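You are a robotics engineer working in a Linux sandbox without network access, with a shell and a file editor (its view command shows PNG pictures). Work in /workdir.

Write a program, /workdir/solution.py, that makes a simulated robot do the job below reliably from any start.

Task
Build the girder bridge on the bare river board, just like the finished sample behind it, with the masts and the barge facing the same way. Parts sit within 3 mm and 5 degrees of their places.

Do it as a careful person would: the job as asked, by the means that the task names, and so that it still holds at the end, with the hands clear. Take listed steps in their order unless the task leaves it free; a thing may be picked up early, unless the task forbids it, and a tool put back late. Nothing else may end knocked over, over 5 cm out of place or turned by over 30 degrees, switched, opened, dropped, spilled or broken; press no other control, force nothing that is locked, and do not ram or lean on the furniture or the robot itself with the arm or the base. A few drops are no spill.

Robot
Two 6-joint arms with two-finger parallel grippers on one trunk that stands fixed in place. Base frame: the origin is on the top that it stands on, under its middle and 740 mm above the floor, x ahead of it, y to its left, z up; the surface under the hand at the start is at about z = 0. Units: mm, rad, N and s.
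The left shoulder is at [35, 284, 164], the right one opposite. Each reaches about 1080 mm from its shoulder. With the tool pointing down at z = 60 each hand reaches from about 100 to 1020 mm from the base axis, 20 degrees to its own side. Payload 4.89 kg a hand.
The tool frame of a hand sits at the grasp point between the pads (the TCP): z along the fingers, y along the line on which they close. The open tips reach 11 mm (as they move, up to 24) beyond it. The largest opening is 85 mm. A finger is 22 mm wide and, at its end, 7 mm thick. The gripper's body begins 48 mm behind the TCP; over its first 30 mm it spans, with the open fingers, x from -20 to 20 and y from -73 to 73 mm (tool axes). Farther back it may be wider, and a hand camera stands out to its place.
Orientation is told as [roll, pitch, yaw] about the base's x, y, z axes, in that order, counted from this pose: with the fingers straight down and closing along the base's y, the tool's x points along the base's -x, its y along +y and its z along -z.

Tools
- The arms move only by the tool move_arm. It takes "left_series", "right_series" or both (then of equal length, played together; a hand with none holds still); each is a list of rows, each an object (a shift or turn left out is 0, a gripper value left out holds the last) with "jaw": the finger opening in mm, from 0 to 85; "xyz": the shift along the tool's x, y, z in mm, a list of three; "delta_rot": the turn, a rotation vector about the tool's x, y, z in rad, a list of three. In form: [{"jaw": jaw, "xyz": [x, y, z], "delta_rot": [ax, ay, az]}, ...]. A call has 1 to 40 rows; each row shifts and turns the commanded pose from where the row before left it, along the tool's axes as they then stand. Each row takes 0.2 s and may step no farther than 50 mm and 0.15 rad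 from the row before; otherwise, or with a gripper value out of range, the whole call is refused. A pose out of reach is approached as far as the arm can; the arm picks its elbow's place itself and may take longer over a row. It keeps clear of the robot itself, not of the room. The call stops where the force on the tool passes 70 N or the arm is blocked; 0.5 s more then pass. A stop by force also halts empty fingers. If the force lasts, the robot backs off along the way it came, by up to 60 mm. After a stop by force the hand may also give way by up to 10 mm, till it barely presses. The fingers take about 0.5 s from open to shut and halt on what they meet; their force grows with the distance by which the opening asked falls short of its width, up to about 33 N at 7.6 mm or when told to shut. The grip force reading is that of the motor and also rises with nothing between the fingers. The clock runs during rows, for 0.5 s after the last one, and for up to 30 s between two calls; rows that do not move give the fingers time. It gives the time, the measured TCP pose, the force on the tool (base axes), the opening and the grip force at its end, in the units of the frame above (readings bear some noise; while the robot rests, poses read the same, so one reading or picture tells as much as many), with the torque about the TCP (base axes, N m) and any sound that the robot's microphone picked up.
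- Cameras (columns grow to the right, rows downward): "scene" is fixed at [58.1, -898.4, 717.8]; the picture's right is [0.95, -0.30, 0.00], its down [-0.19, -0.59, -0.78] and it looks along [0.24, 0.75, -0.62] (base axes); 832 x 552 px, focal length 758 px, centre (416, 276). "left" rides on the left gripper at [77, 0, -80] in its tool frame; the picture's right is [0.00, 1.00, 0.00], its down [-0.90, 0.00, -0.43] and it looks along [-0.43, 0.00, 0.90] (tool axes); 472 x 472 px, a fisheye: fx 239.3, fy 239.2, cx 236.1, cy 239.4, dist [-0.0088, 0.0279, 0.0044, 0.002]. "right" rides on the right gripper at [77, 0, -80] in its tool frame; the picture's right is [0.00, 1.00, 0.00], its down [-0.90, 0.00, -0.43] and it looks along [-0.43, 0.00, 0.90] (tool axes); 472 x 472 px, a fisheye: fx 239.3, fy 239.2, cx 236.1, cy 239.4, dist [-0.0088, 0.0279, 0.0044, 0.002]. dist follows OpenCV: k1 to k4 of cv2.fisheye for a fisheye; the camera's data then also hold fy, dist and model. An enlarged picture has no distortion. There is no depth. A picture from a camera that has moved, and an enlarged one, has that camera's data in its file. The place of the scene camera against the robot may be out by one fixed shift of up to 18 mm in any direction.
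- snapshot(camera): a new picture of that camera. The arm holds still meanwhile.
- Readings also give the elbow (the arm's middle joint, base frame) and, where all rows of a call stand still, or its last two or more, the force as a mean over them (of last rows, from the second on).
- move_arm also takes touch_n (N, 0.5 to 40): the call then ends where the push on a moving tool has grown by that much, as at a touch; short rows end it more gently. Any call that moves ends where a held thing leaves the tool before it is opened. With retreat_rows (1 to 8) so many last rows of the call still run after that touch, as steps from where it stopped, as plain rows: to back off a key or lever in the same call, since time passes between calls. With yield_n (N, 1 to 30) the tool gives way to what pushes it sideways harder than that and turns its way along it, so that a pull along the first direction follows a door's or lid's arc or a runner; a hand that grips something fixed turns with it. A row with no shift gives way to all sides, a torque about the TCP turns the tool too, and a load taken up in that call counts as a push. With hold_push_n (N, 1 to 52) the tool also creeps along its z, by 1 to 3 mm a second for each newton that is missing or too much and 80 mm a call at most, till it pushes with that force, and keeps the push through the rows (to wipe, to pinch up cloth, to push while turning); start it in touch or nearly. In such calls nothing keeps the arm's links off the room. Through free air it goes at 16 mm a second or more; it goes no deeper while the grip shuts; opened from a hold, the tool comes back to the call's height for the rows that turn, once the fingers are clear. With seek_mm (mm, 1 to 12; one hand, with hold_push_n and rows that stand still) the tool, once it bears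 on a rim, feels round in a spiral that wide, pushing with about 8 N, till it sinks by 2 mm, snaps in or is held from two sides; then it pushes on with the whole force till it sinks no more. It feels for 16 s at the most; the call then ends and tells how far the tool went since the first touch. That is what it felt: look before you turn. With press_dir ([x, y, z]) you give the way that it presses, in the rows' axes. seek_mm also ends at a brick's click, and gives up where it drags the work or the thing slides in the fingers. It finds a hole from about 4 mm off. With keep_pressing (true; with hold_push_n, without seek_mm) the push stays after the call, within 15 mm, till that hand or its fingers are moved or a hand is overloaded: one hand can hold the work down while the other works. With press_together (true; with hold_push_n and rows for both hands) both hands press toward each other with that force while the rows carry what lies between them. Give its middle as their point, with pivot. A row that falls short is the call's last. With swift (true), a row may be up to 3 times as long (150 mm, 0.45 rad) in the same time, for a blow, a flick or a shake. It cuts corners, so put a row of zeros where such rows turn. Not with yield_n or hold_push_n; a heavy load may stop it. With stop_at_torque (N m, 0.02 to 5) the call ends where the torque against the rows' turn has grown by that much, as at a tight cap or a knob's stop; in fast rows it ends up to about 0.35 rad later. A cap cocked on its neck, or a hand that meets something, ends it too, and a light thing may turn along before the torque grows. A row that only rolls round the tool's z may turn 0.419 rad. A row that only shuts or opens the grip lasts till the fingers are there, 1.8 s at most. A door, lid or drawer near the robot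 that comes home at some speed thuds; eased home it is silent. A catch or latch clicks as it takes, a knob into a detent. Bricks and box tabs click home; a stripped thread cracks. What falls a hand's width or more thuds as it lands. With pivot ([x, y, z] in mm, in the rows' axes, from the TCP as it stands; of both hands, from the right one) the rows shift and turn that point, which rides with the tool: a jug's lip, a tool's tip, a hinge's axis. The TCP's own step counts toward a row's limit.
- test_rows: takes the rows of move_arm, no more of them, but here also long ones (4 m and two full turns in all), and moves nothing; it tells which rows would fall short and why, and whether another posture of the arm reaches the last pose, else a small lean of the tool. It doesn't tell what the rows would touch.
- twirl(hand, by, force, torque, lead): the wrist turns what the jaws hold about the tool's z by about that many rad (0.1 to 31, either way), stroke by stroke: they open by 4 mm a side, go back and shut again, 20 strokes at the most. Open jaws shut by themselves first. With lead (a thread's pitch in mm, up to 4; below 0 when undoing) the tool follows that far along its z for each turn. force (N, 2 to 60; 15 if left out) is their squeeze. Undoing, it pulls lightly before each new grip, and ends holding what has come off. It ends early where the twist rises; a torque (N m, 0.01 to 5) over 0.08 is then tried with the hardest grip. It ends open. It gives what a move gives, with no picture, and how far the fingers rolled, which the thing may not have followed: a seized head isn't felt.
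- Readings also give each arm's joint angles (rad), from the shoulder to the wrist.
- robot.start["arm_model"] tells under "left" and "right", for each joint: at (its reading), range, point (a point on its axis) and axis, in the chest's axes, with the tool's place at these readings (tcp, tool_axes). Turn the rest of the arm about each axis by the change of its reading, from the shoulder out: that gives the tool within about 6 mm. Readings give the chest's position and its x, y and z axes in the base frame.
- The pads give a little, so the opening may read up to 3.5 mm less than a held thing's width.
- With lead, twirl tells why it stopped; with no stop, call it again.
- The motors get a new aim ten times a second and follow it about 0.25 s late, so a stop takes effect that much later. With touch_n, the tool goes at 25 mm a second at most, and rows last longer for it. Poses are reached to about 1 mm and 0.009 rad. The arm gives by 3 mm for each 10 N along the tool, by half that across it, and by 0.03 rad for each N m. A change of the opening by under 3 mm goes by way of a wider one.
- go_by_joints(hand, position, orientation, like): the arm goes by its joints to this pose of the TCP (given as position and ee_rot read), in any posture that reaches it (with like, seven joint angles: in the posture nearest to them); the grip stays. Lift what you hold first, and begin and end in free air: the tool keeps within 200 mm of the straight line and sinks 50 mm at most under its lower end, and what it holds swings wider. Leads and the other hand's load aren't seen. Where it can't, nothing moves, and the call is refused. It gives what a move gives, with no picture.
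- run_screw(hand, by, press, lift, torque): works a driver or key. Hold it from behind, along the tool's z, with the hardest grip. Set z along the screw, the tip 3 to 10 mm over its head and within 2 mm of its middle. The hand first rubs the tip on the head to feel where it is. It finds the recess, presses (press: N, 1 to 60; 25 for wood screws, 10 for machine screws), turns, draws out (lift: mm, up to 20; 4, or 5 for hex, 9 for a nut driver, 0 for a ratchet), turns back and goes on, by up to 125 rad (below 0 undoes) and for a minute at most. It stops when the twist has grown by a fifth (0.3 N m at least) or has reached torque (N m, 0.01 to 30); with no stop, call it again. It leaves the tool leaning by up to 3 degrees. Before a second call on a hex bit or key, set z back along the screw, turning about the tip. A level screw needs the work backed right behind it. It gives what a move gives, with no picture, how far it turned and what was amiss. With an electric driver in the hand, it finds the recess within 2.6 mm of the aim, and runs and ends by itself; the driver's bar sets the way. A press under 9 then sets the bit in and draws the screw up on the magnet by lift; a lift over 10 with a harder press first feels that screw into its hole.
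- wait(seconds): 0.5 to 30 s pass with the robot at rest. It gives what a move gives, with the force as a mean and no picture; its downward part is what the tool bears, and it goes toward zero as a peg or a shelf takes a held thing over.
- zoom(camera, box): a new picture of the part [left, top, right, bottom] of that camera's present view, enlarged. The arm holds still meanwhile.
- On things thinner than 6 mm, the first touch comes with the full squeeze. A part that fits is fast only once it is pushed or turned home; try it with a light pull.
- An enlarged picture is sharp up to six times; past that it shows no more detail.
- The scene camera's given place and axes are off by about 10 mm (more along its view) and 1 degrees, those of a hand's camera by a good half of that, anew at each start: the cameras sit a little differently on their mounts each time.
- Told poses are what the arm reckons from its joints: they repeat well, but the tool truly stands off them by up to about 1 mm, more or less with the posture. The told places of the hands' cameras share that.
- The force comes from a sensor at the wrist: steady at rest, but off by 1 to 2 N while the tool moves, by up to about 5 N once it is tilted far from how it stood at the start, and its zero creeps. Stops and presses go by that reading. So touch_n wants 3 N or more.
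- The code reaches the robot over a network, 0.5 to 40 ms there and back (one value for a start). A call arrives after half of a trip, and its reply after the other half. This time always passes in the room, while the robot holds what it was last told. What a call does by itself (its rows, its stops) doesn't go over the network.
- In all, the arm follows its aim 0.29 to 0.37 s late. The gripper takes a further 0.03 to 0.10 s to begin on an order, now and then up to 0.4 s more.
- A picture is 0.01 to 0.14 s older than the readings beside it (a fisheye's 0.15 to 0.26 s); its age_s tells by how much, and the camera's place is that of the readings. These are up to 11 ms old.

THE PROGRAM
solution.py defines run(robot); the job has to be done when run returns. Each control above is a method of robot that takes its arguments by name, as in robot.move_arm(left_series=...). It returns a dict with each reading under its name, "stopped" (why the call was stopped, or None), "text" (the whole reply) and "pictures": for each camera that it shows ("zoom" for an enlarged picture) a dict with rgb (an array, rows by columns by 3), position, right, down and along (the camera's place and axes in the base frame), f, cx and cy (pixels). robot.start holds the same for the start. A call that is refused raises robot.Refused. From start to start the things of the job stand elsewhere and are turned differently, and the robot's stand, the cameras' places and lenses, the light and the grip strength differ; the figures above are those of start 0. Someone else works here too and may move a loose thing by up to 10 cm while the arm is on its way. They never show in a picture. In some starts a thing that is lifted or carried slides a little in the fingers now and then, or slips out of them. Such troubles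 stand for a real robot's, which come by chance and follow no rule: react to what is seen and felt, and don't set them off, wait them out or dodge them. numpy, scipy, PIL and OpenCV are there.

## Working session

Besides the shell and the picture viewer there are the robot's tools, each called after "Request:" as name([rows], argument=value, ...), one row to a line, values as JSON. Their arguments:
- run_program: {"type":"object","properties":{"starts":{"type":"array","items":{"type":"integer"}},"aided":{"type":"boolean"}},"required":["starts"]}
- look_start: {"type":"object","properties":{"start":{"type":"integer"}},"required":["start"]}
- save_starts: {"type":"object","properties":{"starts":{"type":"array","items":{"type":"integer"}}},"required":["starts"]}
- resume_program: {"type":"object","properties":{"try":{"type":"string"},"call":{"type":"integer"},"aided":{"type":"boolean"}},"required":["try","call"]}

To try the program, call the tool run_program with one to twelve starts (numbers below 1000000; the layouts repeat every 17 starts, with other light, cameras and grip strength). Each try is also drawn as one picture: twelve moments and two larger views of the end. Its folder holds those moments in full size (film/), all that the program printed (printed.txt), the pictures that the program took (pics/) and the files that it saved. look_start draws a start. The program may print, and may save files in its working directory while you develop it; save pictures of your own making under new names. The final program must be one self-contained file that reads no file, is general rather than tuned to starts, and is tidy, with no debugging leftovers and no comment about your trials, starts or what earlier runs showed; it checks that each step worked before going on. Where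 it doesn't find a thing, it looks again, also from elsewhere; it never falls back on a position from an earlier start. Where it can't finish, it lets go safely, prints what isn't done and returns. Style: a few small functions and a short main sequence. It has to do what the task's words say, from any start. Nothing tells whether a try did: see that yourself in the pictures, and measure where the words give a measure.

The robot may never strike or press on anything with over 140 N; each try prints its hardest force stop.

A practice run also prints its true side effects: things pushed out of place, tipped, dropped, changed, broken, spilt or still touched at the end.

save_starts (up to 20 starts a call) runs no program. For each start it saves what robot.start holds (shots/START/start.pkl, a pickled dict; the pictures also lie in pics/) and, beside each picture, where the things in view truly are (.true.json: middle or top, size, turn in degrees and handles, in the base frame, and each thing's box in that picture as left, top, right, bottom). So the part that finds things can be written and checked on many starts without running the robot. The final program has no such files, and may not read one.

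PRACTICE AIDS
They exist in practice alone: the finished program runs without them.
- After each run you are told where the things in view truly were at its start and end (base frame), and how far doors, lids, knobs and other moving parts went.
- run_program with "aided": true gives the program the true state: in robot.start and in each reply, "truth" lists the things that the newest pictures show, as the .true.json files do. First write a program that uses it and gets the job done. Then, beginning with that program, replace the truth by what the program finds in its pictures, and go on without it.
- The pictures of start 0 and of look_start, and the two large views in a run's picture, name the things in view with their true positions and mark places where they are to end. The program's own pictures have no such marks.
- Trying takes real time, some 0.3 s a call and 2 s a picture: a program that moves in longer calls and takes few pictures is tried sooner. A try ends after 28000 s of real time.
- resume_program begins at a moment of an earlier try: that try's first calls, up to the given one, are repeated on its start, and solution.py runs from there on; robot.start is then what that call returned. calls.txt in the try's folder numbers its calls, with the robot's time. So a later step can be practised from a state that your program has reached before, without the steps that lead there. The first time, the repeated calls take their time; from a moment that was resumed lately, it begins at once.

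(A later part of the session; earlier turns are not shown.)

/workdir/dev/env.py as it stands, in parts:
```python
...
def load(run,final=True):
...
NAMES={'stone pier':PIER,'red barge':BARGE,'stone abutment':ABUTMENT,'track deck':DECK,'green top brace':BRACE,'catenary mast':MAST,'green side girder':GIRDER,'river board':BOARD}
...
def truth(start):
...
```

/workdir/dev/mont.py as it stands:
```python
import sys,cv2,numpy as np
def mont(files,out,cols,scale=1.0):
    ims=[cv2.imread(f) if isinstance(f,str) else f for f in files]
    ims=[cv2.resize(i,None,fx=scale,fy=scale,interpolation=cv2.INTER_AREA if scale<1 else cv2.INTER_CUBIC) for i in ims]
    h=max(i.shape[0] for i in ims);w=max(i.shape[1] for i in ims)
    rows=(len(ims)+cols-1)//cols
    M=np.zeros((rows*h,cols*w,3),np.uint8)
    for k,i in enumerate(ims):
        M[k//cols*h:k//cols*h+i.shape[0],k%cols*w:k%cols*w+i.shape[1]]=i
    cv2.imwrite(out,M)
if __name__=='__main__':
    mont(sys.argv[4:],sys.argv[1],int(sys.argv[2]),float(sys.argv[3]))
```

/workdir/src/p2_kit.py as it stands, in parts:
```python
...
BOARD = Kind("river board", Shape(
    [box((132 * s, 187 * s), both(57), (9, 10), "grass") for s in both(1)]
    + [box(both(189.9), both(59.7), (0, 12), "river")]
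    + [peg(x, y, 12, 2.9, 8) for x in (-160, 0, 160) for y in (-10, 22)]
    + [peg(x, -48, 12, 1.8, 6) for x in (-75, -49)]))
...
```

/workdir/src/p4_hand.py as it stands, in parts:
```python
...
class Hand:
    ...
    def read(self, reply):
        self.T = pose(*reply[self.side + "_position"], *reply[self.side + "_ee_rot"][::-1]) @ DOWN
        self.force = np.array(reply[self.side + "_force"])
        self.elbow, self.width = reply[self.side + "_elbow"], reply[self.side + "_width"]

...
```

```bash
cd /workdir; cat src/p3_fit.py src/p3b_find.py src/p3c_fallen.py
```

```text
# ---------------------------------------------------------------- measuring by edges

CHANCE_MATCH, GOOD_MATCH, FAIR_MATCH, CLEAR_MATCH, SURE_MATCH = 0.55, 0.62, 0.7, 0.76, 0.85
HUES = {"wood": (0, 0), "stone": (-0.04, 0.11), "grey": (-0.15, 0.32), "green": (-0.45, 0.03),
        "red": (0.55, 0.12), "grass": (-0.3, -0.35), "water": (-0.45, 0.6)}


@dataclass
class View:
    """A picture without distortion, taken by a hand with its TCP at tool, past what blocks it."""
    rgb: np.ndarray
    f: float
    centre: np.ndarray
    hand: "Hand"
    tool: np.ndarray
    blocking: list

    @property
    def T(self):
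        return self.tool @ self.hand.mount

    def project(self, points):
        local = apply(inv(self.T), points)
        return self.centre + self.f * local[..., :2] / np.maximum(local[..., 2:], 1.0)

    def holds(self, pixels, margin=0):
        return ((pixels >= margin) & (pixels < np.array(self.rgb.shape[1::-1]) - 1 - margin)).all(-1)

    def sample(self, pixels):
        if not pixels.size:
            return np.zeros((*pixels.shape[:2], 3))
        return cv2.remap(self.rgb, pixels.astype(np.float32), None, cv2.INTER_LINEAR,
                         borderMode=cv2.BORDER_REPLICATE)

    def covered(self, bodies):
        """The pixels that show one of several (shape, pose) pairs."""
        mask = np.zeros(self.rgb.shape[:2], np.uint8)
        for shape, T in bodies:
            for points, _ in shape.solids:
                outline = cv2.convexHull(np.rint(self.project(apply(T, points))).astype(np.int32))
                cv2.fillConvexPoly(mask, outline, 1)
        return mask > 0

    def shows(self, part, others):
        """Whether most of a part is in the picture and not behind other things."""
        points, eye = apply(part.T, part.kind.shape.filling), self.T[:3, 3]
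        reach = cast_all([*others, *self.blocking], eye, unit(points - eye))[0]
        return np.mean(self.holds(self.project(points), 8) & (reach > np.linalg.norm(points - eye, axis=1))) > 0.75

    def hues(self):
        """For each pixel the index of the nearest of HUES, which count from the table's own colour."""
        logs = np.log(cv2.GaussianBlur(self.rgb, (0, 0), 1) + 4)
        hue, wood = logs[..., ::2] - logs[..., 1:2], np.array([0.2, -0.45])
        for radius in (0.2, 0.1, 0.05, 0.05):
            weights = self.rgb[..., 1] ** 2 * np.exp(-((hue - wood) ** 2).sum(2) / radius ** 2) + 1e-6
            wood = np.tensordot(weights, hue, 2) / weights.sum()
        distances = [((hue - wood - offset) ** 2).sum(2) for offset in HUES.values()]
        return np.argmin(distances, 0).astype(np.uint8)

    def tinted(self, names):
        """The pixels that may show one of these hues; stone in the shade looks like dark wood."""
        tinted = np.isin(self.hues, [list(HUES).index(name) for name in names])
        if "stone" in names:
            wood, light = self.hues == 0, cv2.GaussianBlur(self.rgb[..., 1], (0, 0), 1.5)
            total, weight = [ndimage.gaussian_filter(wood * light ** power, len(light) / 10) for power in (4, 3)]
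            tinted |= wood & (light * weight < 0.68 * total)
        return tinted


def cast_all(bodies, eye, rays):
    """The nearest hit of each ray among several (shape, pose) pairs."""
    reach, normal, paint = map(np.array, zip(*[shape.cast(T, eye, rays) for shape, T in bodies]))
    first = reach.argmin(0), np.arange(len(rays))
    return reach[first], normal[first], paint[first]


def visible_edges(shape, T, view, others):
    """Indices of the edge pieces of a shape that should show in a view."""
    eye = view.T[:3, 3]
    sight = unit(shape.mids - apply(inv(T), eye))
    left, right = (shape.left * sight).sum(1) < 0, (shape.right * sight).sum(1) < 0
    sharp = (shape.left * shape.right).sum(1) < 0.8
    keep = np.flatnonzero(((left != right) | (left & sharp))
                          & view.holds(view.project(apply(T, shape.mids)), 4))
    to_edge = apply(T, shape.mids[keep]) - eye
    aside = 0.15 * unit(np.cross(to_edge, shape.spans[keep] @ T[:3, :3].T))
    rays = unit(np.vstack([to_edge + aside, to_edge - aside]))
    reach, normal, paint = [a.reshape(2, len(keep), *a.shape[1:])
                            for a in cast_all([(shape, T), *others, *view.blocking], eye, rays)]
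    distinct = ((paint[0] != paint[1]) | ((normal[0] * normal[1]).sum(1) < 0.9)
                | (abs(reach[0] - reach[1]) > 3))
    return keep[distinct & (abs(reach.min(0) - np.linalg.norm(to_edge, axis=1)) < 1.2)]


class Edges:
    """The colour steps that a view shows across a shape's edges, up to reach mm off."""

    def __init__(self, shape, T, view, others, reach):
        pieces = visible_edges(shape, T, view, others)
        self.view, self.points = view, apply(T, shape.mids[pieces])
        self.scale = view.f / np.linalg.norm(apply(T, shape.middle) - view.T[:3, 3])
        spans = shape.spans[pieces] @ T[:3, :3].T
        run = view.project(self.points + spans / 2) - view.project(self.points - spans / 2)
        self.across = unit(run[:, ::-1] * [1, -1])
        self.weights = np.minimum(np.linalg.norm(run, axis=1) / self.scale / 5, 1)
        self.reach = int(reach * self.scale) + 3
        offsets = np.arange(-self.reach - 2, self.reach + 3)
        line = view.project(self.points)[:, None] + offsets[:, None] * self.across[:, None]
        colours = np.mean([view.sample(line + t * run[:, None])
                           for t in np.linspace(-0.42, 0.42, 9)], 0)
        step = (ndimage.gaussian_filter1d(colours, 0.9, axis=1, order=1)
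                / (ndimage.gaussian_filter1d(colours, 3.0, axis=1) + 12))
        light = step.mean(2, keepdims=True)
        size = np.sqrt(light[..., 0] ** 2 + 6 * ((step - light) ** 2).sum(2))
        before, here, after = size[:, 1:-3], size[:, 2:-2], size[:, 3:-1]
        peak = (here > before) & (here >= after)
        self.offsets = offsets[2:-2] + peak * (after - before) / (
            2 * abs(2 * here - before - after) + 1e-9)
        self.strengths = peak * here ** 2 / (here ** 2 + 0.025 ** 2)

    def slopes(self, frame):
        """How far the pieces move across themselves, in pixels, for a twist in a frame."""
        local = apply(inv(self.view.T), self.points)
        push = np.c_[self.across, -(self.across * local[:, :2]).sum(1) / local[:, 2]]
        push = self.view.f / local[:, 2:] * push @ self.view.T[:3, :3].T @ frame[:3, :3]
        return np.c_[push, np.cross(apply(inv(frame), self.points), push)]

    def votes(self, frame, twists, spread):
        """How well each of many twists lays the pieces on colour steps."""
        places = np.arange(-self.reach, self.reach + 1)
        bell = np.exp(-0.5 * ((places[:, None] - places) / max(spread * self.scale, 1)) ** 2)
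        gains = np.minimum(self.strengths @ bell, 1) * self.weights[:, None]
        shifts = np.rint(twists @ self.slopes(frame).T).astype(int) + self.reach
        return gains[np.arange(len(gains)), shifts.clip(0, 2 * self.reach)].sum(1)

    def misses(self, spread):
        """For each piece, the offset of the steps near it and how sure they are."""
        near = self.strengths * np.exp(-0.5 * (self.offsets / max(spread * self.scale, 0.7)) ** 2)
        total = near.sum(1)
        return (near * self.offsets).sum(1) / (total + 1e-9), total / (total + 0.3) * self.weights


SCATTER = np.random.default_rng(0).normal(size=(4000, 6)).clip(-2.3, 2.3)


def leeway(shape, slack, level=True):
    """The play of a thing that may be off by slack mm: on a level rest, or else in all ways."""
    turn = slack / max((shape.high - shape.middle)[:2 if level else 3])
    return np.array([slack, slack, 0.3, 0.001, 0.001, turn] if level else [slack] * 3 + [turn] * 3)


@dataclass
class Fit:
    """A pose of a shape; match is the share of the edges sought that the views show there."""
    T: np.ndarray
    match: float
    sought: float

    @property
    def evidence(self):
        """Weighs poses against each other, so that one gains nothing by hiding its edges."""
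        return (self.match - CHANCE_MATCH) * (self.sought if self.match > CHANCE_MATCH else 1)


def best_of(fits):
    return max(fits, key=lambda found: found.evidence)


def fit(shape, T, views, others, play, frame=None):
    """The pose near T at which a shape's edges match the views.

    play tells how far it may be off in the axes of frame, as a twist.
    """
    frame = pose(*apply(T, shape.middle)) if frame is None else frame
    views = [view for view in views if view.holds(view.project(apply(T, shape.mids))).any()]
    slack = max(*play[:3], *play[3:] * np.linalg.norm(shape.high - shape.middle) / 2)
    wide = [Edges(shape, T, view, others, 4 * slack) for view in views]
    moved = np.zeros(6)
    for narrowing in (1, 0.3):
        twists = moved + narrowing * SCATTER * play
        votes = sum(edges.votes(frame, twists, 0.35 * narrowing * slack) for edges in wide)
        moved = twists[np.argmax(votes - ((twists / play) ** 2).sum(1) / 8)]
    for spread in np.geomspace(max(slack / 5, 0.3), 0.2, 5):
        normal, pull, found, sought = np.diag(play ** -2.0), -moved / play ** 2, 0, 1e-9
        for view in views:
            edges = Edges(shape, frame @ twist(moved) @ inv(frame) @ T, view, others, 3 * spread)
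            slopes, (offsets, sure) = edges.slopes(frame), edges.misses(spread)
            normal += slopes.T * sure @ slopes
            pull += slopes.T * sure @ offsets
            found, sought = found + sure.sum(), sought + 0.75 * edges.weights.sum()
        moved = moved + np.linalg.solve(normal, pull)
    return Fit(frame @ twist(moved) @ inv(frame) @ T, found / max(sought, 8), sought)


def calibrate(hand, T, views):
    """Correct a camera's mount until its views of the board agree; gives the board's pose."""
    points, told = BOARD.shape.mids[::5], hand.mount
    doubt = np.array([10, 10, 1, 0.002, 0.002, 0.05, 8, 8, 8, 0.02, 0.02, 0.02])

    def errors(change, seen):
        hand.mount = told @ twist(change[6:])
        board = apply(T @ twist(change[:6]), points)
        return np.concatenate([change / doubt] + [(view.project(board) - pixels)[view.holds(pixels)].ravel()
                                                  for view, pixels in zip(views, seen)])

    change = np.zeros(12)
    for slack in (9, 3, 1):
        play = slack * np.array([1, 1, 1, 0.002, 0.002, 0.003])
        poses = [fit(BOARD.shape, T @ twist(change[:6]), [view], [], play).T for view in views]
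        seen = [view.project(apply(board, points)) for view, board in zip(views, poses)]
        change = least_squares(errors, change, args=[seen], loss="soft_l1", f_scale=0.5, x_scale=doubt).x
        hand.mount = told @ twist(change[6:])
    return T @ twist(change[:6])


# ---------------------------------------------------------------- finding by colour

def hue_signs(shape, rest):
    """Points that show a certain hue where a shape lies at rest: inside it and round it."""
    inside = apply(rest, shape.filling)
    ways = np.array(ring(0, 0, 0, 1, 24))
    outline = apply(rest, shape.mids) * [1, 1, 0]
    rim = outline[(outline @ ways.T).argmax(0)] + 7 * ways
    rim = np.vstack([rim, (rim + np.roll(rim, 1, 0)) / 2])
    rim[:, 2] = np.resize([0, inside[:, 2].max()], len(rim))
    hues = [shape.cast(rest, point + [0, 0, 500], np.array([[0, 0, -1.0]]))[2][0] for point in inside]
    hues = ["grey" if (shape.paints[0], hue) == ("red", "dark") else shape.paints[0] for hue in hues]
    return ([(point, hue, 0.6 / len(inside)) for point, hue in zip(inside, hues)]
            + [(point, "wood", 0.4 / len(rim)) for point in rim])


def hue_map(hue, z, views, masks, corner, cell, size):
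    """A level map at a height: the share of the views that show a hue there."""
    plane = np.array([[cell, 0, corner[0]], [0, cell, corner[1]], [0, 0, z], [0, 0, 1]])
    tally = np.zeros((*size[::-1], 2), np.float32)
    for view, free in zip(views, masks):
        lens = np.array([[view.f, 0, view.centre[0]], [0, view.f, view.centre[1]], [0, 0, 1]])
        marks = np.dstack([(view.hues == list(HUES).index(hue)) & free, free]).astype(np.float32)
        tally += cv2.warpPerspective(marks, lens @ inv(view.T)[:3] @ plane, tuple(size),
                                     flags=cv2.INTER_LINEAR | cv2.WARP_INVERSE_MAP)
    return (tally[..., 0] + 0.03) / (tally[..., 1] + 0.1)


def guesses(kind, rest, views, others, centre, reach):
    """The places within reach of a centre that look like a kind, best first, each as its scored poses."""
    low, high = np.subtract(centre[:2], reach), np.add(centre[:2], reach)
    points, hues, weights = zip(*hue_signs(kind.shape, rest))
    radius = np.linalg.norm(np.array(points)[:, :2], axis=1).max()
    cell = max(2.0, radius / 32)
    pad, (nx, ny) = int(radius / cell) + 1, np.ceil((high - low) / cell).astype(int)
    masks = [~view.covered([*others, *view.blocking]) for view in views]
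    keys = [(hue, 4 * round(point[2] / 4)) for point, hue in zip(points, hues)]
    maps = {key: hue_map(*key, views, masks, low - pad * cell, cell, np.array([nx, ny]) + 2 * pad)
            for key in set(keys)}
    yaws = np.radians(np.arange(0, 360 / len(kind.yaws), 5))
    scores = np.zeros((len(yaws), ny, nx), np.float32)
    for score, yaw in zip(scores, yaws):
        cells = np.rint(apply(pose(yaw=yaw), points)[:, :2] / cell).astype(int) + pad
        for (i, j), key, weight in zip(cells, keys, weights):
            score += weight * maps[key][j:j + ny, i:i + nx]
    free = np.ones((ny, nx), np.float32)
    for shape, T in others:
        cv2.fillConvexPoly(free, cv2.convexHull(np.int32((apply(T, shape.mids)[:, :2] - low) / cell)), 0)
    scores *= free
    best = scores.max(0)
    while best.max() > 0.5:
        j, i = np.unravel_index(best.argmax(), best.shape)
        near = np.s_[max(j - 15, 0):j + 16, max(i - 15, 0):i + 16]
        poses = []
        for first in range(0, len(yaws), 6):
            sector = scores[first:first + 6, near[0], near[1]]
            k, row, column = np.unravel_index(sector.argmax(), sector.shape)
            if sector.max() > best[j, i] - 0.08:
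                spot = low + cell * np.array([near[1].start + column, near[0].start + row])
                poses.append((sector.max(), pose(*spot, 0, yaws[first + k]) @ rest))
        yield sorted(poses, key=lambda scored: -scored[0])
        best[near] = 0


def weighed(shape, found, others):
    """A fit, marked down where the shape would be sunk into something or hang in the air."""
    room = gaps(apply(found.T, shape.core), others)
    doubt = np.interp(room.min(), (-7, -2.5, 6, 12), (0.25, 0, 0, 0.15)) + np.mean(room[:len(shape.filling)] < -1) / 2
    return replace(found, match=found.match - doubt)


def turned_right(kind, T, views, others, level=True):
    """Of a pose and the turns in which the part looks much the same, the one that fits best."""
    shape = kind.shape
    yaws = np.arange(0, 2 * np.pi / len(kind.yaws), np.pi / 6 if kind is MAST else np.pi)
    flips = [pose(), pose(z=shape.filling[:, 2].max(), roll=np.pi)][:1 if level else 2]
    fits = [fit(shape, T @ flip @ pose(yaw=yaw), views, others, leeway(shape, 2, level))
            for flip in flips for yaw in yaws]
    return best_of(weighed(shape, found, others) for found in fits)


def find(kind, views, others, centre, reach):
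    """The pose of the thing within reach of a centre that is most like a kind, or None."""
    best, best_worth = None, 0
    for poses in itertools.islice(guesses(kind, pose(), views, others, centre, reach), 5):
        for score, T in poses:
            if score + SURE_MATCH > best_worth:
                found = fit(kind.shape, T, views, others, leeway(kind.shape, 4))
                if score + found.match > best_worth:
                    best, best_worth = found, score + found.match
    best = best and turned_right(kind, best.T, views, others)
    return best.T if best and best.match > GOOD_MATCH else None


# ---------------------------------------------------------------- finding a part that has fallen

CELL = 2.0


def new_matter(hues, views, others, low, size):
    """For each cell of a block of space, how surely the views show something new of these hues in it."""
    cells = (low + CELL * np.indices(size).reshape(3, -1).T).astype(np.float32)
    ayes, votes = np.zeros((2, len(cells)), np.float32)
    for view in views:
        eye, coarse = view.T[:3, 3], np.indices(np.add(view.rgb.shape[:2], 3) // 4)
        flat = (4 * coarse[::-1].reshape(2, -1).T + 1.5 - view.centre) / view.f
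        rays = unit(np.c_[flat, np.ones(len(flat))]) @ view.T[:3, :3].T
        reach, _, paint = cast_all([*others, *view.blocking], eye, rays)
        free = ndimage.minimum_filter(np.where(np.isin(paint, hues), 0, reach).reshape(coarse.shape[1:]), 3)
        pixels = view.project(cells)
        inside = np.flatnonzero(view.holds(pixels))
        columns, rows = np.rint(pixels[inside]).astype(int).T
        seen = np.linalg.norm(cells[inside] - eye, axis=1) < free[rows // 4, columns // 4] + 6
        votes[inside] += seen
        ayes[inside] += seen & view.tinted(hues)[rows, columns]
    return ((ayes + 0.3) / (votes + 0.9)).reshape(size) ** 2


def likeness(shape, matter, low, poses):
    """For many poses, how well a shape fills the new matter and leaves its surroundings bare."""
    inside = shape.filling[:80]
    shell = inside + 14 * unit(SCATTER[:len(inside), :3]) * SCATTER[:len(inside), 3:4].clip(-1, 1)
    shell = np.vstack([shell, shape.middle + (inside - shape.middle) * 1.5])
    shell = shell[shape.distances(shell) > 3]
    points = poses[:, :3, :3] @ np.vstack([inside, shell]).T + poses[:, :3, 3:] - low[:, None]
    values = ndimage.map_coordinates(matter, points.transpose(1, 0, 2) / CELL, order=0)
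    return values[:, :len(inside)].mean(1) - 0.5 * values[:, len(inside):].mean(1)


def climb(shape, matter, low, poses, stride, tipping=1):
    """Improve each of many poses by ever smaller random steps; gives them, best first, with their scores."""
    chance, scores = np.random.default_rng(0), likeness(shape, matter, low, poses)
    for size in np.geomspace(stride, 0.7, 150):
        steps = chance.normal(size=(len(poses), 6)) * leeway(shape, size, level=False) * (1, 1, 1, tipping, tipping, 1)
        steps *= chance.random(steps.shape) < 0.5
        trials = centred(shape, poses @ np.r_[shape.heart, 1] + np.c_[steps[:, :3], 0 * scores],
                         Rotation.from_rotvec(steps[:, 3:]).as_matrix() @ poses[:, :3, :3])
        gains = likeness(shape, matter, low, trials) - scores
        poses, scores = np.where(gains[:, None, None] > 0, trials, poses), scores + gains.clip(0)
    order = np.argsort(-scores)
    return poses[order], scores[order]


def centred(shape, places, axes):
    """Many poses, given by the places of a shape's heart and by their axes."""
    poses = np.tile(np.eye(4), (len(axes), 1, 1))
    poses[:, :3, :3], poses[:, :3, 3] = axes, places[..., :3] - axes @ shape.heart
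    return poses


def levelled(axes):
    """Axes turned so that the most upright of them is plumb."""
    steepest = axes[:, abs(axes[2]).argmax()]
    return Rotation.align_vectors([(0, 0, np.sign(steepest[2]))], [steepest])[0].as_matrix() @ axes


def tumbled(kind, views, others, centre, reach):
    """The few poses within reach of a centre in which a part that lies anyhow is most likely."""
    shape, low, chance = kind.shape, np.r_[centre[:2] - reach, 0], np.random.default_rng(0)
    hues = ["red", "grey"] if kind is BARGE else [shape.paints[0]]
    matter = new_matter(hues, views, others, low, (int(2 * reach / CELL),) * 2 + (85,))
    cells = low + CELL * np.argwhere(matter > 0.5)
    if not len(cells):
        return []
    matter, axes = (matter + ndimage.gaussian_filter(matter, 1.5)) / 2, Rotation.random(20000, random_state=0)
    places = chance.choice(cells, len(axes)) - axes.apply(chance.choice(shape.filling, len(axes)) - shape.heart)
    poses = centred(shape, places, axes.as_matrix())
    poses, scores = climb(shape, matter, low, poses[np.argsort(-likeness(shape, matter, low, poses))[:400]], 10)
    poses, fits = poses[scores > scores[0] / 2], []
    for _ in range(3):
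        if len(poses) and not any(found.match > FAIR_MATCH for found in fits):
            place, turns = apply(poses[0], shape.heart), Rotation.create_group("O").as_matrix()
            for axes, tipping in ((levelled(poses[0, :3, :3]), 0), (poses[0, :3, :3], 1)):
                turned, scores = climb(shape, matter, low, centred(shape, place, axes @ turns), 3, tipping)
                fits += [weighed(shape, fit(shape, T, views, others, leeway(shape, 2.5, level=False)), others)
                         for T in turned[scores > scores[0] - 0.15][:12]]
                note("  tumbled", show(turned[0]), scores[0], len(fits), max(f.match for f in fits))
            poses = poses[np.linalg.norm(poses[:, :3] @ np.r_[shape.heart, 1] - place, axis=1) > 30]
    return [found.T for found in sorted(fits, key=lambda found: -found.evidence)[:3]]


def locate(part, views, others, centre, reach):
    """The best fit for a lost part within reach of a centre, however it lies."""
    options = [part.T, find(part.kind, views, others, centre, reach), *tumbled(part.kind, views, others, centre, reach)]
    fits = [turned_right(part.kind, T, views, others, level=False) for T in options if T is not None]
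    note("  locate", part.kind.name, *[f"{show(f.T)} {f.match:.2f} {f.evidence:.0f}" for f in fits])
    return best_of(fits)
```

```bash
cd /workdir; ls runs/019_start57 runs/019_start57/film; sed -n 325,365p runs/019_start57/log.txt; tail -30 runs/019_start57/printed.txt
```

```text
runs/019_start57:
calls.txt
checkpoints.pkl
film
film.png
log.txt
pics
printed.txt
solution.py
views.pkl

runs/019_start57/film:
00_0s.png
01_66s.png
02_138s.png
03_229s.png
04_401s.png
05_618s.png
06_871s.png
07_1134s.png
08_1410s.png
09_1748s.png
10_2162s.png
11_2531s.png
[c725 v181 1874s]   check abutment 2 0.94 [-0.09  0.13  0.57 -0.02]
[c725 v181 1874s]   check abutment 2 0.92 [ 0.17 -0.04  0.69 -0.01]
[c725 v181 1875s]   check barge 4 0.69 [ 0.3  -0.75  0.38 -0.92]
[c725 v181 1875s]   check deck 2 0.95 [-0.22 -0.23 -0.24 -0.17]
[c725 v181 1876s]   check girder 4 0.85 [-0.43  0.15  0.29 -0.03]
[c725 v181 1878s]   check girder 6 0.84 [-0.28 -0.01 -0.32  0.04]
[c725 v181 1880s]   check girder 4 0.84 [ 0.12  0.21  0.01 -0.17]
[c725 v181 1880s]   check mast 3 0.85 [-0.4  -0.34 -0.14 -0.3 ]
[c725 v181 1881s]   check mast 1 0.81 [ 0.19 -0.49 -0.   -1.67]
[c745 v187 1913s]   check mast 3 0.83 [-0.37 -0.36  0.13 -1.23]
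[c745 v187 1981s]   tumbled (228.3,-420.4,15.0,78.4 up [ 0. -1. -0.]) 0.39 3 0.48
[c745 v187 1985s]   tumbled (228.1,-419.9,12.4,-126.0 up [-0.11 -0.92  0.37]) 0.58 4 0.88
[c745 v187 2031s]   locate girder (310.5,-407.7,187.4,86.4 up [-0.03 -0.   -1.  ]) 0.28 -0 (228.9,-419.6,11.7,-128.7 up [-0.1  -0.92  0.38]) 0.88 527 (227.4,-417.9,21.0,50.7 up [0.03 0.99 0.12]) 0.58 48 (226.9,-428.8,72.0,-141.7 up [ 0.04 -0.02 -1.  ]) 0.48 -0
[c745 v187 2031s] checkpoint
[c745 v187 2038s] pick girder left (228.9,-419.6,11.7,-128.7 up [-0.1  -0.92  0.38]) cost 3.57 lean 0.39
[c750 v187 2059s]   >> test left hand would fall short: row 16 (row 16: joint 3 at its end (1 is at the shoulder); short by 32.0 mm and 0.052 rad; another posture of the arm reaches the last pose)
[c753 v187 2068s]   >> stopped in row 26 (left hand): the force on the tool passed its limit at 108 N (the readings are from after the stop); the commanded pose is now the measured one 1437.6
[c753 v187 2068s] TROUBLE the left arm stopped: stopped in row 26 (left hand): the force on the tool passed its limit at 108 N (the readings are from after the stop); the commanded pose is now the measured one
[c793 v195 2153s]   bridge (329.4,-500.1,-0.4,-90.0) 0.87
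[c793 v195 2153s]   check abutment 2 0.94 [-0.21  0.04  0.68  0.06]
[c793 v195 2153s]   check abutment 2 0.91 [ 0.1  -0.08  0.65  0.09]
[c793 v195 2154s]   check deck 2 0.96 [-0.11 -0.26 -0.21 -0.16]
[c793 v195 2155s]   check girder 4 0.85 [-0.29  0.1   0.07 -0.02]
[c793 v195 2155s]   check girder 5 0.84 [-0.18 -0.03 -0.37  0.03]
[c793 v195 2156s]   check girder 4 0.85 [ 0.12  0.22  0.09 -0.16]
[c793 v195 2156s]   check mast 3 0.87 [-0.38 -0.37 -0.04 -0.71]
[c793 v195 2156s]   check girder 6 0.85 [-0.02  0.17 -0.01 -0.01]
[c793 v195 2156s] checkpoint
[c793 v195 2158s] pick girder left (228.9,-419.6,11.7,-128.7 up [-0.1  -0.92  0.38]) cost 3.57 lean 0.39
[c799 v195 2177s]   >> test left hand would fall short: row 16 (row 16: joint 3 at its end (1 is at the shoulder); short by 42.0 mm and 0.07 rad; another posture of the arm reaches the last pose)
[c802 v195 2189s]   >> stopped in row 26 (left hand): the force on the tool passed its limit at 109 N (the readings are from after the stop); the commanded pose is now the measured one 1570.1
[c802 v195 2189s] TROUBLE the left arm stopped: stopped in row 26 (left hand): the force on the tool passed its limit at 109 N (the readings are from after the stop); the commanded pose is now the measured one
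[c842 v203 2299s]   bridge (329.3,-500.0,-0.6,-89.9) 0.86
[c842 v203 2299s]   check abutment 2 0.94 [-0.13  0.06  0.52  0.05]
[c842 v203 2299s]   check abutment 2 0.92 [ 0.15 -0.09  0.72  0.07]
[c842 v203 2299s]   check deck 2 0.95 [-0.15 -0.21 -0.2  -0.2 ]
[c842 v203 2300s]   check girder 4 0.84 [-0.42  0.13  0.03 -0.03]
[c842 v203 2301s]   check girder 6 0.83 [-0.26  0.   -0.5   0.06]
[c842 v203 2301s]   check girder 4 0.84 [ 0.16  0.24  0.08 -0.2 ]
[c842 v203 2301s]   check mast 3 0.88 [-0.4  -0.43 -0.12 -0.79]
[c842 v203 2302s]   check girder 6 0.85 [-0.03  0.21 -0.16  0.  ]
MODE drop
Setback: the right arm stopped: forced drop.
Setback: the right arm stopped: forced drop.
Setback: the right arm stopped: forced drop.
Setback: the left arm stopped: stopped in row 26 (left hand): the force on the tool passed its limit at 108 N (the readings are from after the stop); the commanded pose is now the measured one.
Setback: the left arm stopped: stopped in row 26 (left hand): the force on the tool passed its limit at 109 N (the readings are from after the stop); the commanded pose is now the measured one.
Setback: the right arm stopped: forced drop.
Setback: a brace has been moved.
The bridge is built.
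```

```bash
cd /workdir; cat dev/env.py; cat /tmp/plan.py; cat /tmp/v.py; cat /tmp/ed.py; ls shots | head -30; cat shots/6/pics/*scene*.true.json | head -150
```

```text
# offline helpers: load source parts, recorded views, truth
import sys,glob,pickle,json,time,re,os
sys.path.insert(0,'/workdir/dev')
from mont import mont
for _f in sorted(glob.glob('/workdir/src/p*.py')): exec(compile(open(_f).read(),_f,'exec'))
np.set_printoptions(suppress=True,precision=2,linewidth=200)
class H: pass
def note(*a): print(*a)
BYNAME={k.name:k for k in (PIER,BARGE,ABUTMENT,DECK,BRACE,MAST,GIRDER,BOARD,SAMPLE)}
def show(T):
    return f"({T[0,3]:.1f},{T[1,3]:.1f},{T[2,3]:.1f},{np.degrees(yaw_of(T)):.1f}" + (f" up {T[2,:3].round(2)})" if T[2,2] < .999 else ")")
def dd(T): return untwist(T) * [1, 1, 1, 57.3, 57.3, 57.3]
class LazyView(View):
    def __getattribute__(self,n):
        x=object.__getattribute__(self,n)
        if n=='rgb' and isinstance(x,str): x=self.rgb=cv2.imread(x)[...,::-1].astype(np.float32)
        return x
def fake_hand(side):
    h=Hand.__new__(Hand);h.side=side;h.outward=1 if side=='left' else -1;h.base=np.array([60,420.*h.outward,164]);return h
def arm_of(side,T):
    h=fake_hand(side);h.T=T;d=h.links(T)[-1]-h.base;L=np.linalg.norm(d);hd=h.heading((T@WRIST)[:3,3]);u=pose(yaw=hd)[:3,0]
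    e=np.arctan2(d[2],d@u)+np.arccos(np.clip((425**2+L*L-392**2)/(2*425*L),-1,1));h.elbow=h.base+425*(np.cos(e)*u+[0,0,np.sin(e)])
    return h.upper_arm()
def load(run,final=True):
    L=pickle.load(open(f'/workdir/runs/{run}/views.pkl','rb'));F=sorted(glob.glob(f'/workdir/runs/{run}/pics/*_zoom.png'),key=lambda f:int(os.path.basename(f).split('_')[0]))
    assert len(F)==len(L),(len(F),len(L))
    hands={};V=[]
    for l,f in zip(L,F):
        if l['side'] not in hands:
            h=hands[l['side']]=H();h.side=l['side'];h.mount=l['mount'];h.first=l['mount'].copy()
            h.lens={'rgb':cv2.imread(f'/workdir/runs/{run}/pics/000_{h.side}.png')[...,::-1]}
            if 'wood_colour' in globals(): h.wood=wood_colour(h.lens['rgb'])
        h=hands[l['side']]
        if final: h.mount=l['mount']
        v=LazyView(f,l['f'],l['centre'],h,l['tool'],[(fingers(round(l['width'])),l['tool']),arm_of(l['side'],l['tool'])]+[(BYNAME[n].shape,T) for n,T in l.get('past',[])]);v.who=l['who'];v.file=f;v.log=l;V.append(v)
    return V,hands
NAMES={'stone pier':PIER,'red barge':BARGE,'stone abutment':ABUTMENT,'track deck':DECK,'green top brace':BRACE,'catenary mast':MAST,'green side girder':GIRDER,'river board':BOARD}
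BOARDS={2:(329,0),5:(329,0),6:(329,-500),10:(329,100),12:(329,0),14:(229,0)}
def truth(start):
    s=start%17;T={}
    for c in ['scene','left','right']:
        for t in json.load(open(f'/workdir/shots/{s}/pics/000_{c}.true.json'))['things']:
            if t['name'] in NAMES: T[t['name'],tuple(t['centre'])]=t
    out=[]
    for (n,c),t in sorted(T.items()):
        k=NAMES[n];out.append(Part(k,pose(c[0],c[1],0,np.radians(t['yaw']))@pose(*-k.shape.middle[:2])))
    if s==7: out.append(Part(GIRDER,pose(159,-269,0,np.radians(-73))@pose(*-GIRDER.shape.middle[:2])))
    if not any(p.kind is BOARD for p in out): out.append(Part(BOARD,pose(*BOARDS[s],0,-np.pi/2)))
    return out
def draw(v,bodies,k=2,others=()):
    im=cv2.resize(v.rgb[...,::-1].astype(np.uint8),None,fx=k,fy=k,interpolation=cv2.INTER_CUBIC)
    for i,(S,T) in enumerate(bodies):
        e=visible_edges(S,T,v,[b for j,b in enumerate(bodies) if j!=i]+list(others))
        for a,b in zip(v.project(apply(T,S.mids[e]-S.spans[e]*.3)),v.project(apply(T,S.mids[e]+S.spans[e]*.3))):
            cv2.line(im,tuple(((a*k+(k-1)/2)*16).astype(int)),tuple(((b*k+(k-1)/2)*16).astype(int)),(255,0,255),1,cv2.LINE_AA,4)
    return im
exec(open('/workdir/dev/env.py').read())
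class R: pass
def mk(s):
    r=R();r.start=pickle.load(open(f'/workdir/shots/{s}/start.pkl','rb'))
    b=Bench(r);P=truth(s);b.board.T=[p for p in P if p.kind is BOARD][0].T;b.loose=[p for p in P if p.kind is not BOARD]
    b.sample.T=b.board.T@pose(0,335);b.back=corners(b.sample,0)[:,0].max()-5
    return b
if __name__=='__main__':
  for s in map(int,sys.argv[1:]):
    b=mk(s);out=[];t=time.time();tr=0
    for pl in b.places:
        goal=b.board.T@pl.seat
        g=direct_grip(b,[p for p in b.loose if p.kind is pl.kind],goal)
        if g is None:
            out.append(pl.kind.name[:3]+':NONE');b.loose.remove([p for p in b.loose if p.kind is pl.kind][0])
        else:
            rl=clearances(b,g.part);turn=best_turn(b,g,goal)
            b.active=h=g.hand;b.loose.remove(g.part);h.T=g.part.T@g.tool;h.load=g.part;h.held=inv(g.tool);h.width=g.width
            t1=time.time();rs=b.low_routes(h,pose(z=HOVER)@goal@turn@g.tool);tr+=time.time()-t1
            z=np.array([(T@h.held)[2,3] for T in rs[0]]) if rs else np.zeros(1)
            out.append(f"{pl.kind.name[:3]}:{g.hand.side[0]}{g.cost:.0f}/{hindrance(b,rl,g,g.part.T)}/{hindrance(b,rl,g,goal@turn)}".replace('0/0/0','')+f"[{len(z)},{(z<20).mean():.1f},{z.max():.0f}]");h.load=None
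        pl.T=goal
    print(s,' '.join(out),round(time.time()-t),round(tr),flush=True)
import sys
exec(open('/workdir/dev/env.py').read())
run=sys.argv[1];V,hands=load(run)
ims=[]
for i in map(int,sys.argv[2:]):
    v=V[i];kn=[(BYNAME[n].shape,T) for n,T in v.log['known']]
    im=draw(v,kn,k=1);im=cv2.resize(im,(600,int(600*im.shape[0]/im.shape[1])));cv2.putText(im,f'{i} {v.who}',(5,20),0,.6,(0,0,255),2);ims.append(im)
H=max(i.shape[0] for i in ims);ims=[cv2.copyMakeBorder(i,0,H-i.shape[0],0,0,0) for i in ims]
while len(ims)%3: ims.append(ims[0]*0)
cv2.imwrite('/tmp/v.png',np.vstack([np.hstack(ims[i:i+3]) for i in range(0,len(ims),3)]))
def sub(f,a,b,n=1):
    f='/workdir/'+f
    s=open(f).read(); assert s.count(a)>=1,(f,a); assert n==0 or s.count(a)==n,(f,a,s.count(a)); open(f,'w').write(s.replace(a,b))
def between(f,a,b,new):
    f='/workdir/'+f
    s=open(f).read(); i=s.index(a); j=s.index(b,i+1) if b else len(s); open(f,'w').write(s[:i]+new+s[j:])
0
1
10
11
12
13
14
15
16
2
3
4
5
6
7
8
9
{"time_s": 0.0, "things": [{"name": "stone pier", "centre": [507.0, -169.0, 26.0], "size": [28.0, 56.0, 52.0], "yaw": -13.0, "tilt": 0, "foot_top_z": [0.0, 52.0], "box": [170, 304, 223, 354]}, {"name": "red barge", "centre": [483.0, -679.0, 10.0], "size": [59.0, 18.0, 19.0], "yaw": -156.0, "tilt": 0, "foot_top_z": [0.0, 19.0], "box": [433, 146, 460, 166]}, {"name": "stone abutment", "centre": [141.0, -899.0, 31.0], "size": [48.0, 56.0, 62.0], "yaw": 25.0, "tilt": 0, "foot_top_z": [0.0, 62.0], "box": [678, 155, 720, 209]}, {"name": "track deck", "centre": [173.0, -722.0, 9.0], "size": [150.0, 58.0, 17.0], "yaw": 76.0, "tilt": 0, "foot_top_z": [0.0, 17.0], "box": [569, 208, 668, 277]}, {"name": "green top brace", "centre": [596.0, -836.0, 5.0], "size": [88.0, 58.0, 9.0], "yaw": -70.0,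 "tilt": 0, "foot_top_z": [0.0, 9.0], "box": [437, 66, 471, 106]}, {"name": "catenary mast", "centre": [557.0, -434.0, 43.0], "size": [18.0, 32.0, 86.0], "yaw": 178.0, "tilt": 0, "foot_top_z": [0.0, 86.0], "box": [301, 174, 326, 219]}, {"name": "green side girder", "centre": [288.0, -804.0, 35.0], "size": [146.0, 20.0, 69.0], "yaw": -102.0, "tilt": 0, "foot_top_z": [0.0, 69.0], "box": [551, 137, 624, 202]}, {"name": "green side girder", "centre": [413.0, -826.0, 35.0], "size": [146.0, 20.0, 69.0], "yaw": 76.0, "tilt": 0, "foot_top_z": [0.0, 69.0], "box": [555, 100, 572, 133]}, {"name": "stone abutment", "centre": [172.0, -210.0, 31.0], "size": [48.0, 56.0, 62.0], "yaw": 103.0, "tilt": 0, "foot_top_z": [0.0, 62.0], "box": [360, 432, 421, 500]}, {"name": "track deck", "centre": [471.0, -433.0, 9.0], "size": [150.0, 58.0, 17.0], "yaw": -76.0, "tilt": 0, "foot_top_z": [0.0, 17.0], "box": [309, 204, 393, 287]}, {"name": "green top brace", "centre": [470.0, -76.0, 5.0], "size": [88.0, 58.0, 9.0], "yaw": -4.0, "tilt": 0, "foot_top_z": [0.0, 9.0], "box": [123, 360, 197, 432]}, {"name": "catenary mast", "centre": [477.0, -300.0, 43.0], "size": [18.0, 32.0, 86.0], "yaw": -142.0, "tilt": 0, "foot_top_z": [0.0, 86.0], "box": [274, 252, 292, 294]}, {"name": "green side girder", "centre": [250.0, -206.0, 35.0], "size": [146.0, 20.0, 69.0], "yaw": 100.0, "tilt": 0, "foot_top_z": [0.0, 69.0], "box": [305, 385, 384, 485]}, {"name": "green side girder", "centre": [396.0, -198.0, 35.0], "size": [146.0, 20.0, 69.0], "yaw": 77.0, "tilt": 0, "foot_top_z": [0.0, 69.0], "box": [215, 332, 317, 404]}, {"name": "black headlamp", "centre": [396.0, 35.0, 10.0], "size": [14.0, 13.0, 20.0], "yaw": -160.0, "tilt": 0, "foot_top_z": [0.0, 20.0], "box": [112, 483, 129, 499]}, {"name": "black headlamp", "centre":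 [456.0, 27.0, 10.0], "size": [14.0, 13.0, 20.0], "yaw": 160.0, "tilt": 0, "foot_top_z": [0.0, 20.0], "box": [91, 446, 106, 463]}]}
```

```bash
cd /workdir; sed -n 745,756p runs/019_start57/calls.txt | cut -c1-600; python - <<'E'
import cv2,numpy as np
a=[cv2.imread(f'/workdir/runs/019_start57/film/{n}.png') for n in ('00_0s','08_1410s','09_1748s','11_2531s')]
print(a[0].shape)
cv2.imwrite('/tmp/v.png',np.vstack([np.hstack(a[:2]),np.hstack(a[2:])]))
E
ls runs/019_start57/pics | head; cat runs/019_start57/pics/000_scene.json
```

```text
745 1380.3 s zoom
746 1410.3 s test_rows
747 1417.9 s move_arm
748 1420.2 s move_arm
749 1422.4 s move_arm
750 1422.5 s test_rows
751 1422.5 s test_rows
752 1431.2 s move_arm
753 1437.6 s move_arm
754 1438.6 s wait
755 1439.6 s wait
756 1441.1 s move_arm
(400, 640, 3)
000_left.json
000_left.png
000_right.json
000_right.png
000_scene.json
000_scene.png
008_zoom.json
008_zoom.png
011_zoom.json
011_zoom.png
{"position": [-128.7, 165.0, 798.9], "right": [-0.7796, -0.6263, 0.0], "down": [-0.4236, 0.5273, -0.7365], "along": [0.4613, -0.5742, -0.6764], "f": 728.6, "cx": 416.0, "cy": 276.0, "age_s": 0.054}
```

View /tmp/v.png

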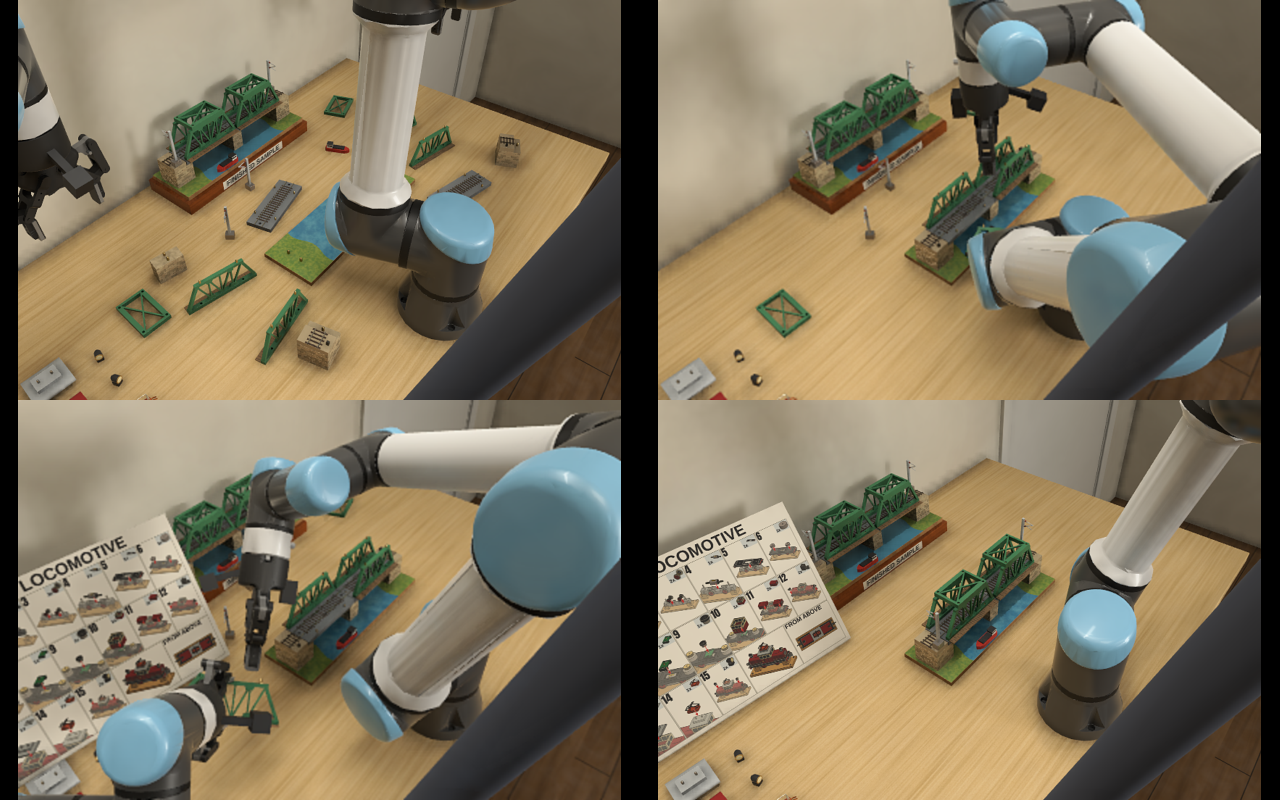

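```bash
cd /workdir; python - <<'E'
exec(open('/workdir/dev/env.py').read())
for s in range(17):
    B=[p for p in truth(s) if p.kind is BOARD][0].T
    T={}
    for c in ['scene','left','right']:
        for t in json.load(open(f'/workdir/shots/{s}/pics/000_{c}.true.json'))['things']:
            if t['name'] not in NAMES: T[t['name'],tuple(t.get('centre',t.get('top',())))]=t
    big=[(n,np.array(c)-[B[0,3],B[1,3],0],t['size'],t.get('yaw'),t.get('tilt'),t.get('foot_top_z')) for (n,c),t in T.items() if max(t['size'])>130 or t['size'][2]>70]
    ys=[c[1]-B[1,3] for (n,c),t in T.items() if 'sample' not in n]
    print(s,B[:2,3],len(T),min(ys,default=0),max(ys,default=0),big)
E
```

```text
0 [279. -50.] 1 527.0 527.0 []
1 [329.   0.] 1 527.0 527.0 []
2 [329.   0.] 2 527.0 535.0 []
3 [329.   0.] 1 527.0 527.0 []
4 [ 329. -100.] 0 0 0 []
5 [329.   0.] 1 527.0 527.0 []
6 [ 329. -500.] 2 527.0 535.0 []
7 [229.  50.] 2 527.0 535.0 []
8 [329.   0.] 1 527.0 527.0 []
9 [329.   0.] 0 0 0 []
10 [329. 100.] 2 527.0 605.0 []
11 [279.  50.] 0 0 0 []
12 [329.   0.] 2 527.0 535.0 []
13 [ 329. -100.] 0 0 0 []
14 [229.   0.] 2 527.0 535.0 []
15 [329.   0.] 1 527.0 527.0 []
16 [329.   0.] 1 527.0 527.0 []
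```

```bash
cd /workdir; python - <<'E'
import cv2,numpy as np
a=[cv2.resize(cv2.imread(f'/workdir/shots/{s}/pics/000_scene.png'),(416,276)) for s in range(17)]
for s,i in enumerate(a): cv2.putText(i,str(s),(5,25),0,.8,(0,0,255),2)
while len(a)%4: a.append(a[0]*0)
cv2.imwrite('/tmp/v.png',np.vstack([np.hstack(a[i:i+4]) for i in range(0,len(a),4)]))
E
```

```text
(no output)
```

View /tmp/v.png

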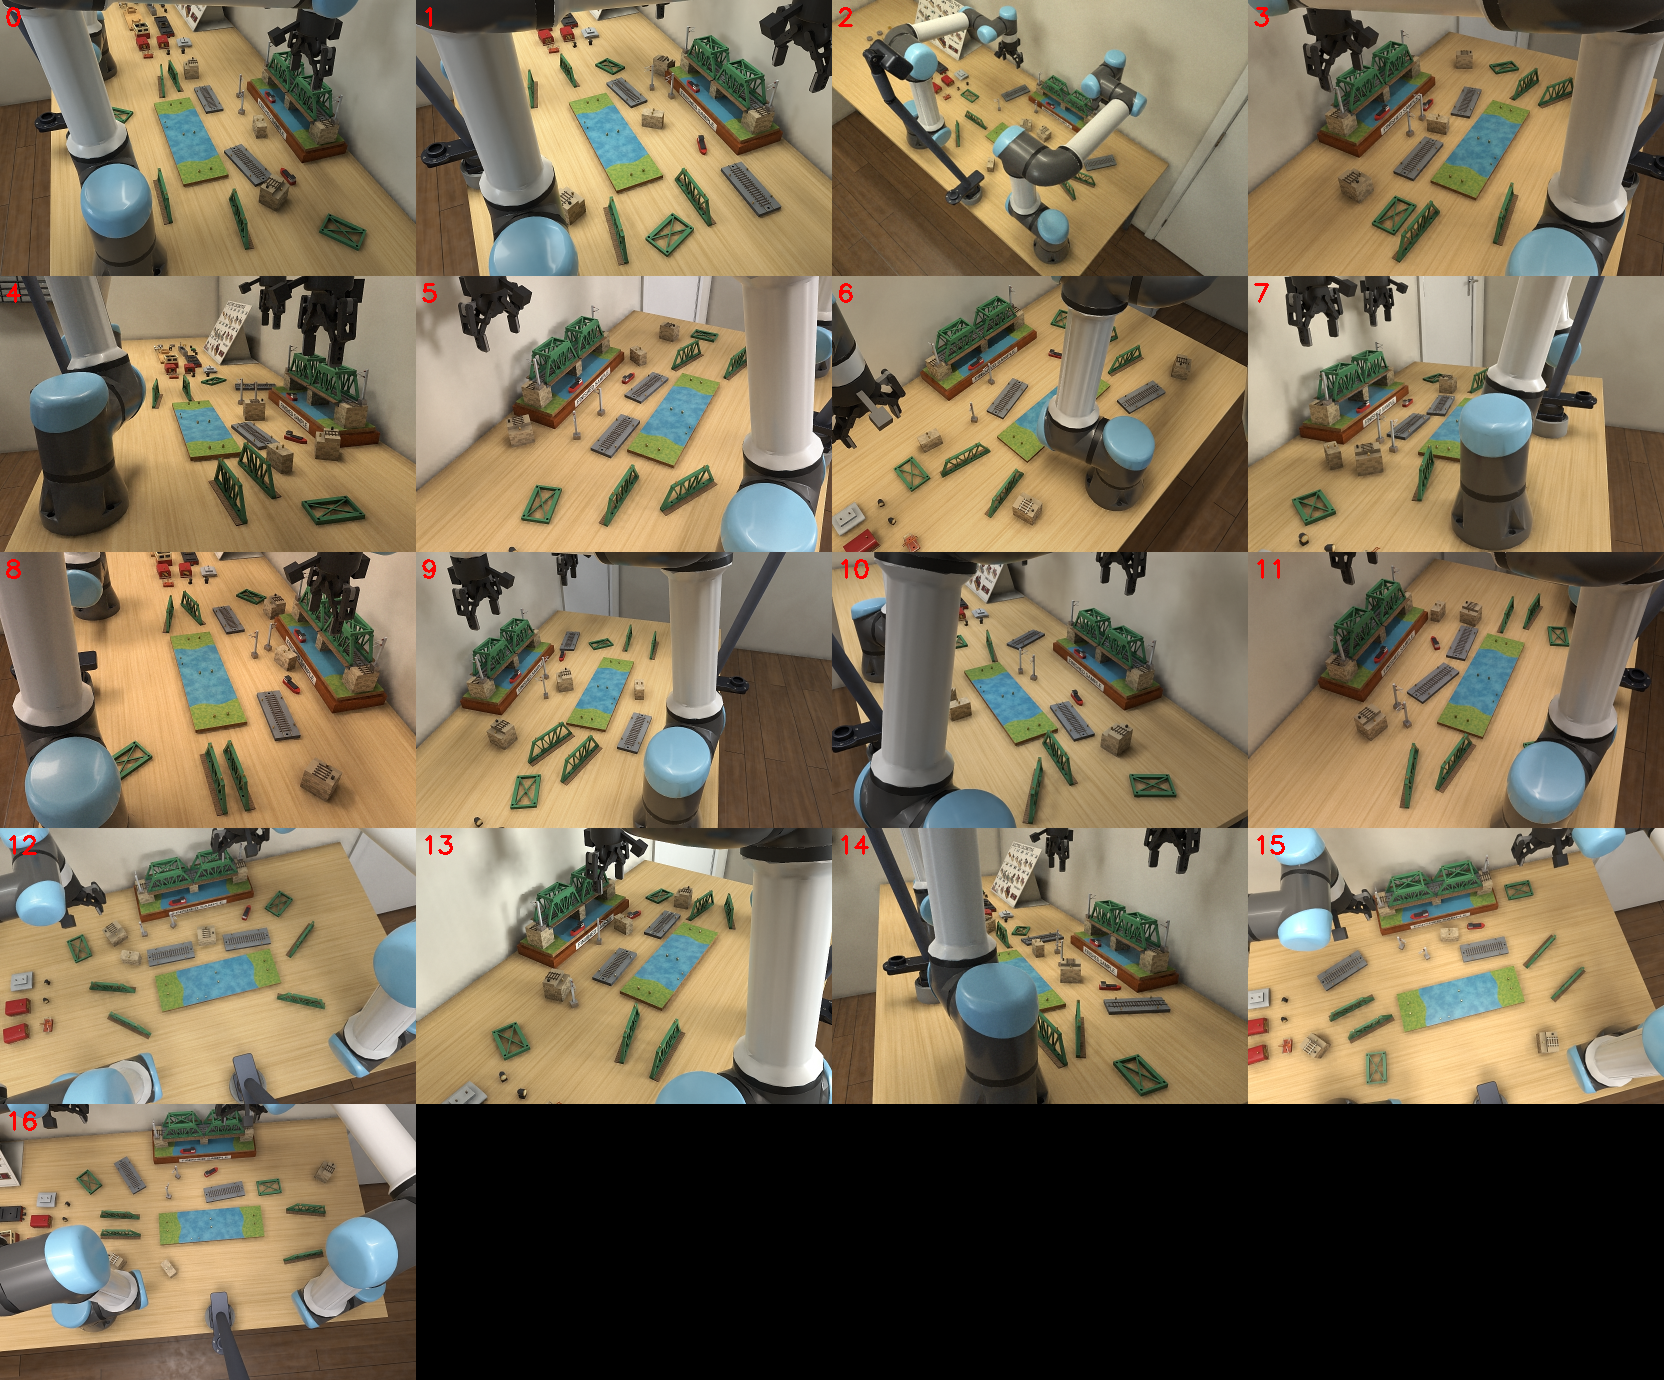

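```bash
cd /workdir; python - <<'E'
import cv2,numpy as np
def crop(s,x0,y0,w,h,k):
    i=cv2.imread(f'/workdir/shots/{s}/pics/000_scene.png')[y0:y0+h,x0:x0+w]
    i=cv2.resize(i,None,fx=k,fy=k,interpolation=cv2.INTER_CUBIC)
    for x in range((x0//20+1)*20,x0+w,20): cv2.line(i,(int((x-x0)*k),0),(int((x-x0)*k),8),(0,0,255));cv2.putText(i,str(x),(int((x-x0)*k)-10,20),0,.35,(0,0,255))
    for y in range((y0//20+1)*20,y0+h,20): cv2.line(i,(0,int((y-y0)*k)),(8,int((y-y0)*k)),(0,0,255));cv2.putText(i,str(y),(10,int((y-y0)*k)+4),0,.35,(0,0,255))
    return i
cv2.imwrite('/tmp/v.png',np.hstack([crop(4,360,20,180,200,4),crop(14,300,0,180,200,4)]))
E
```

```text
(no output)
```

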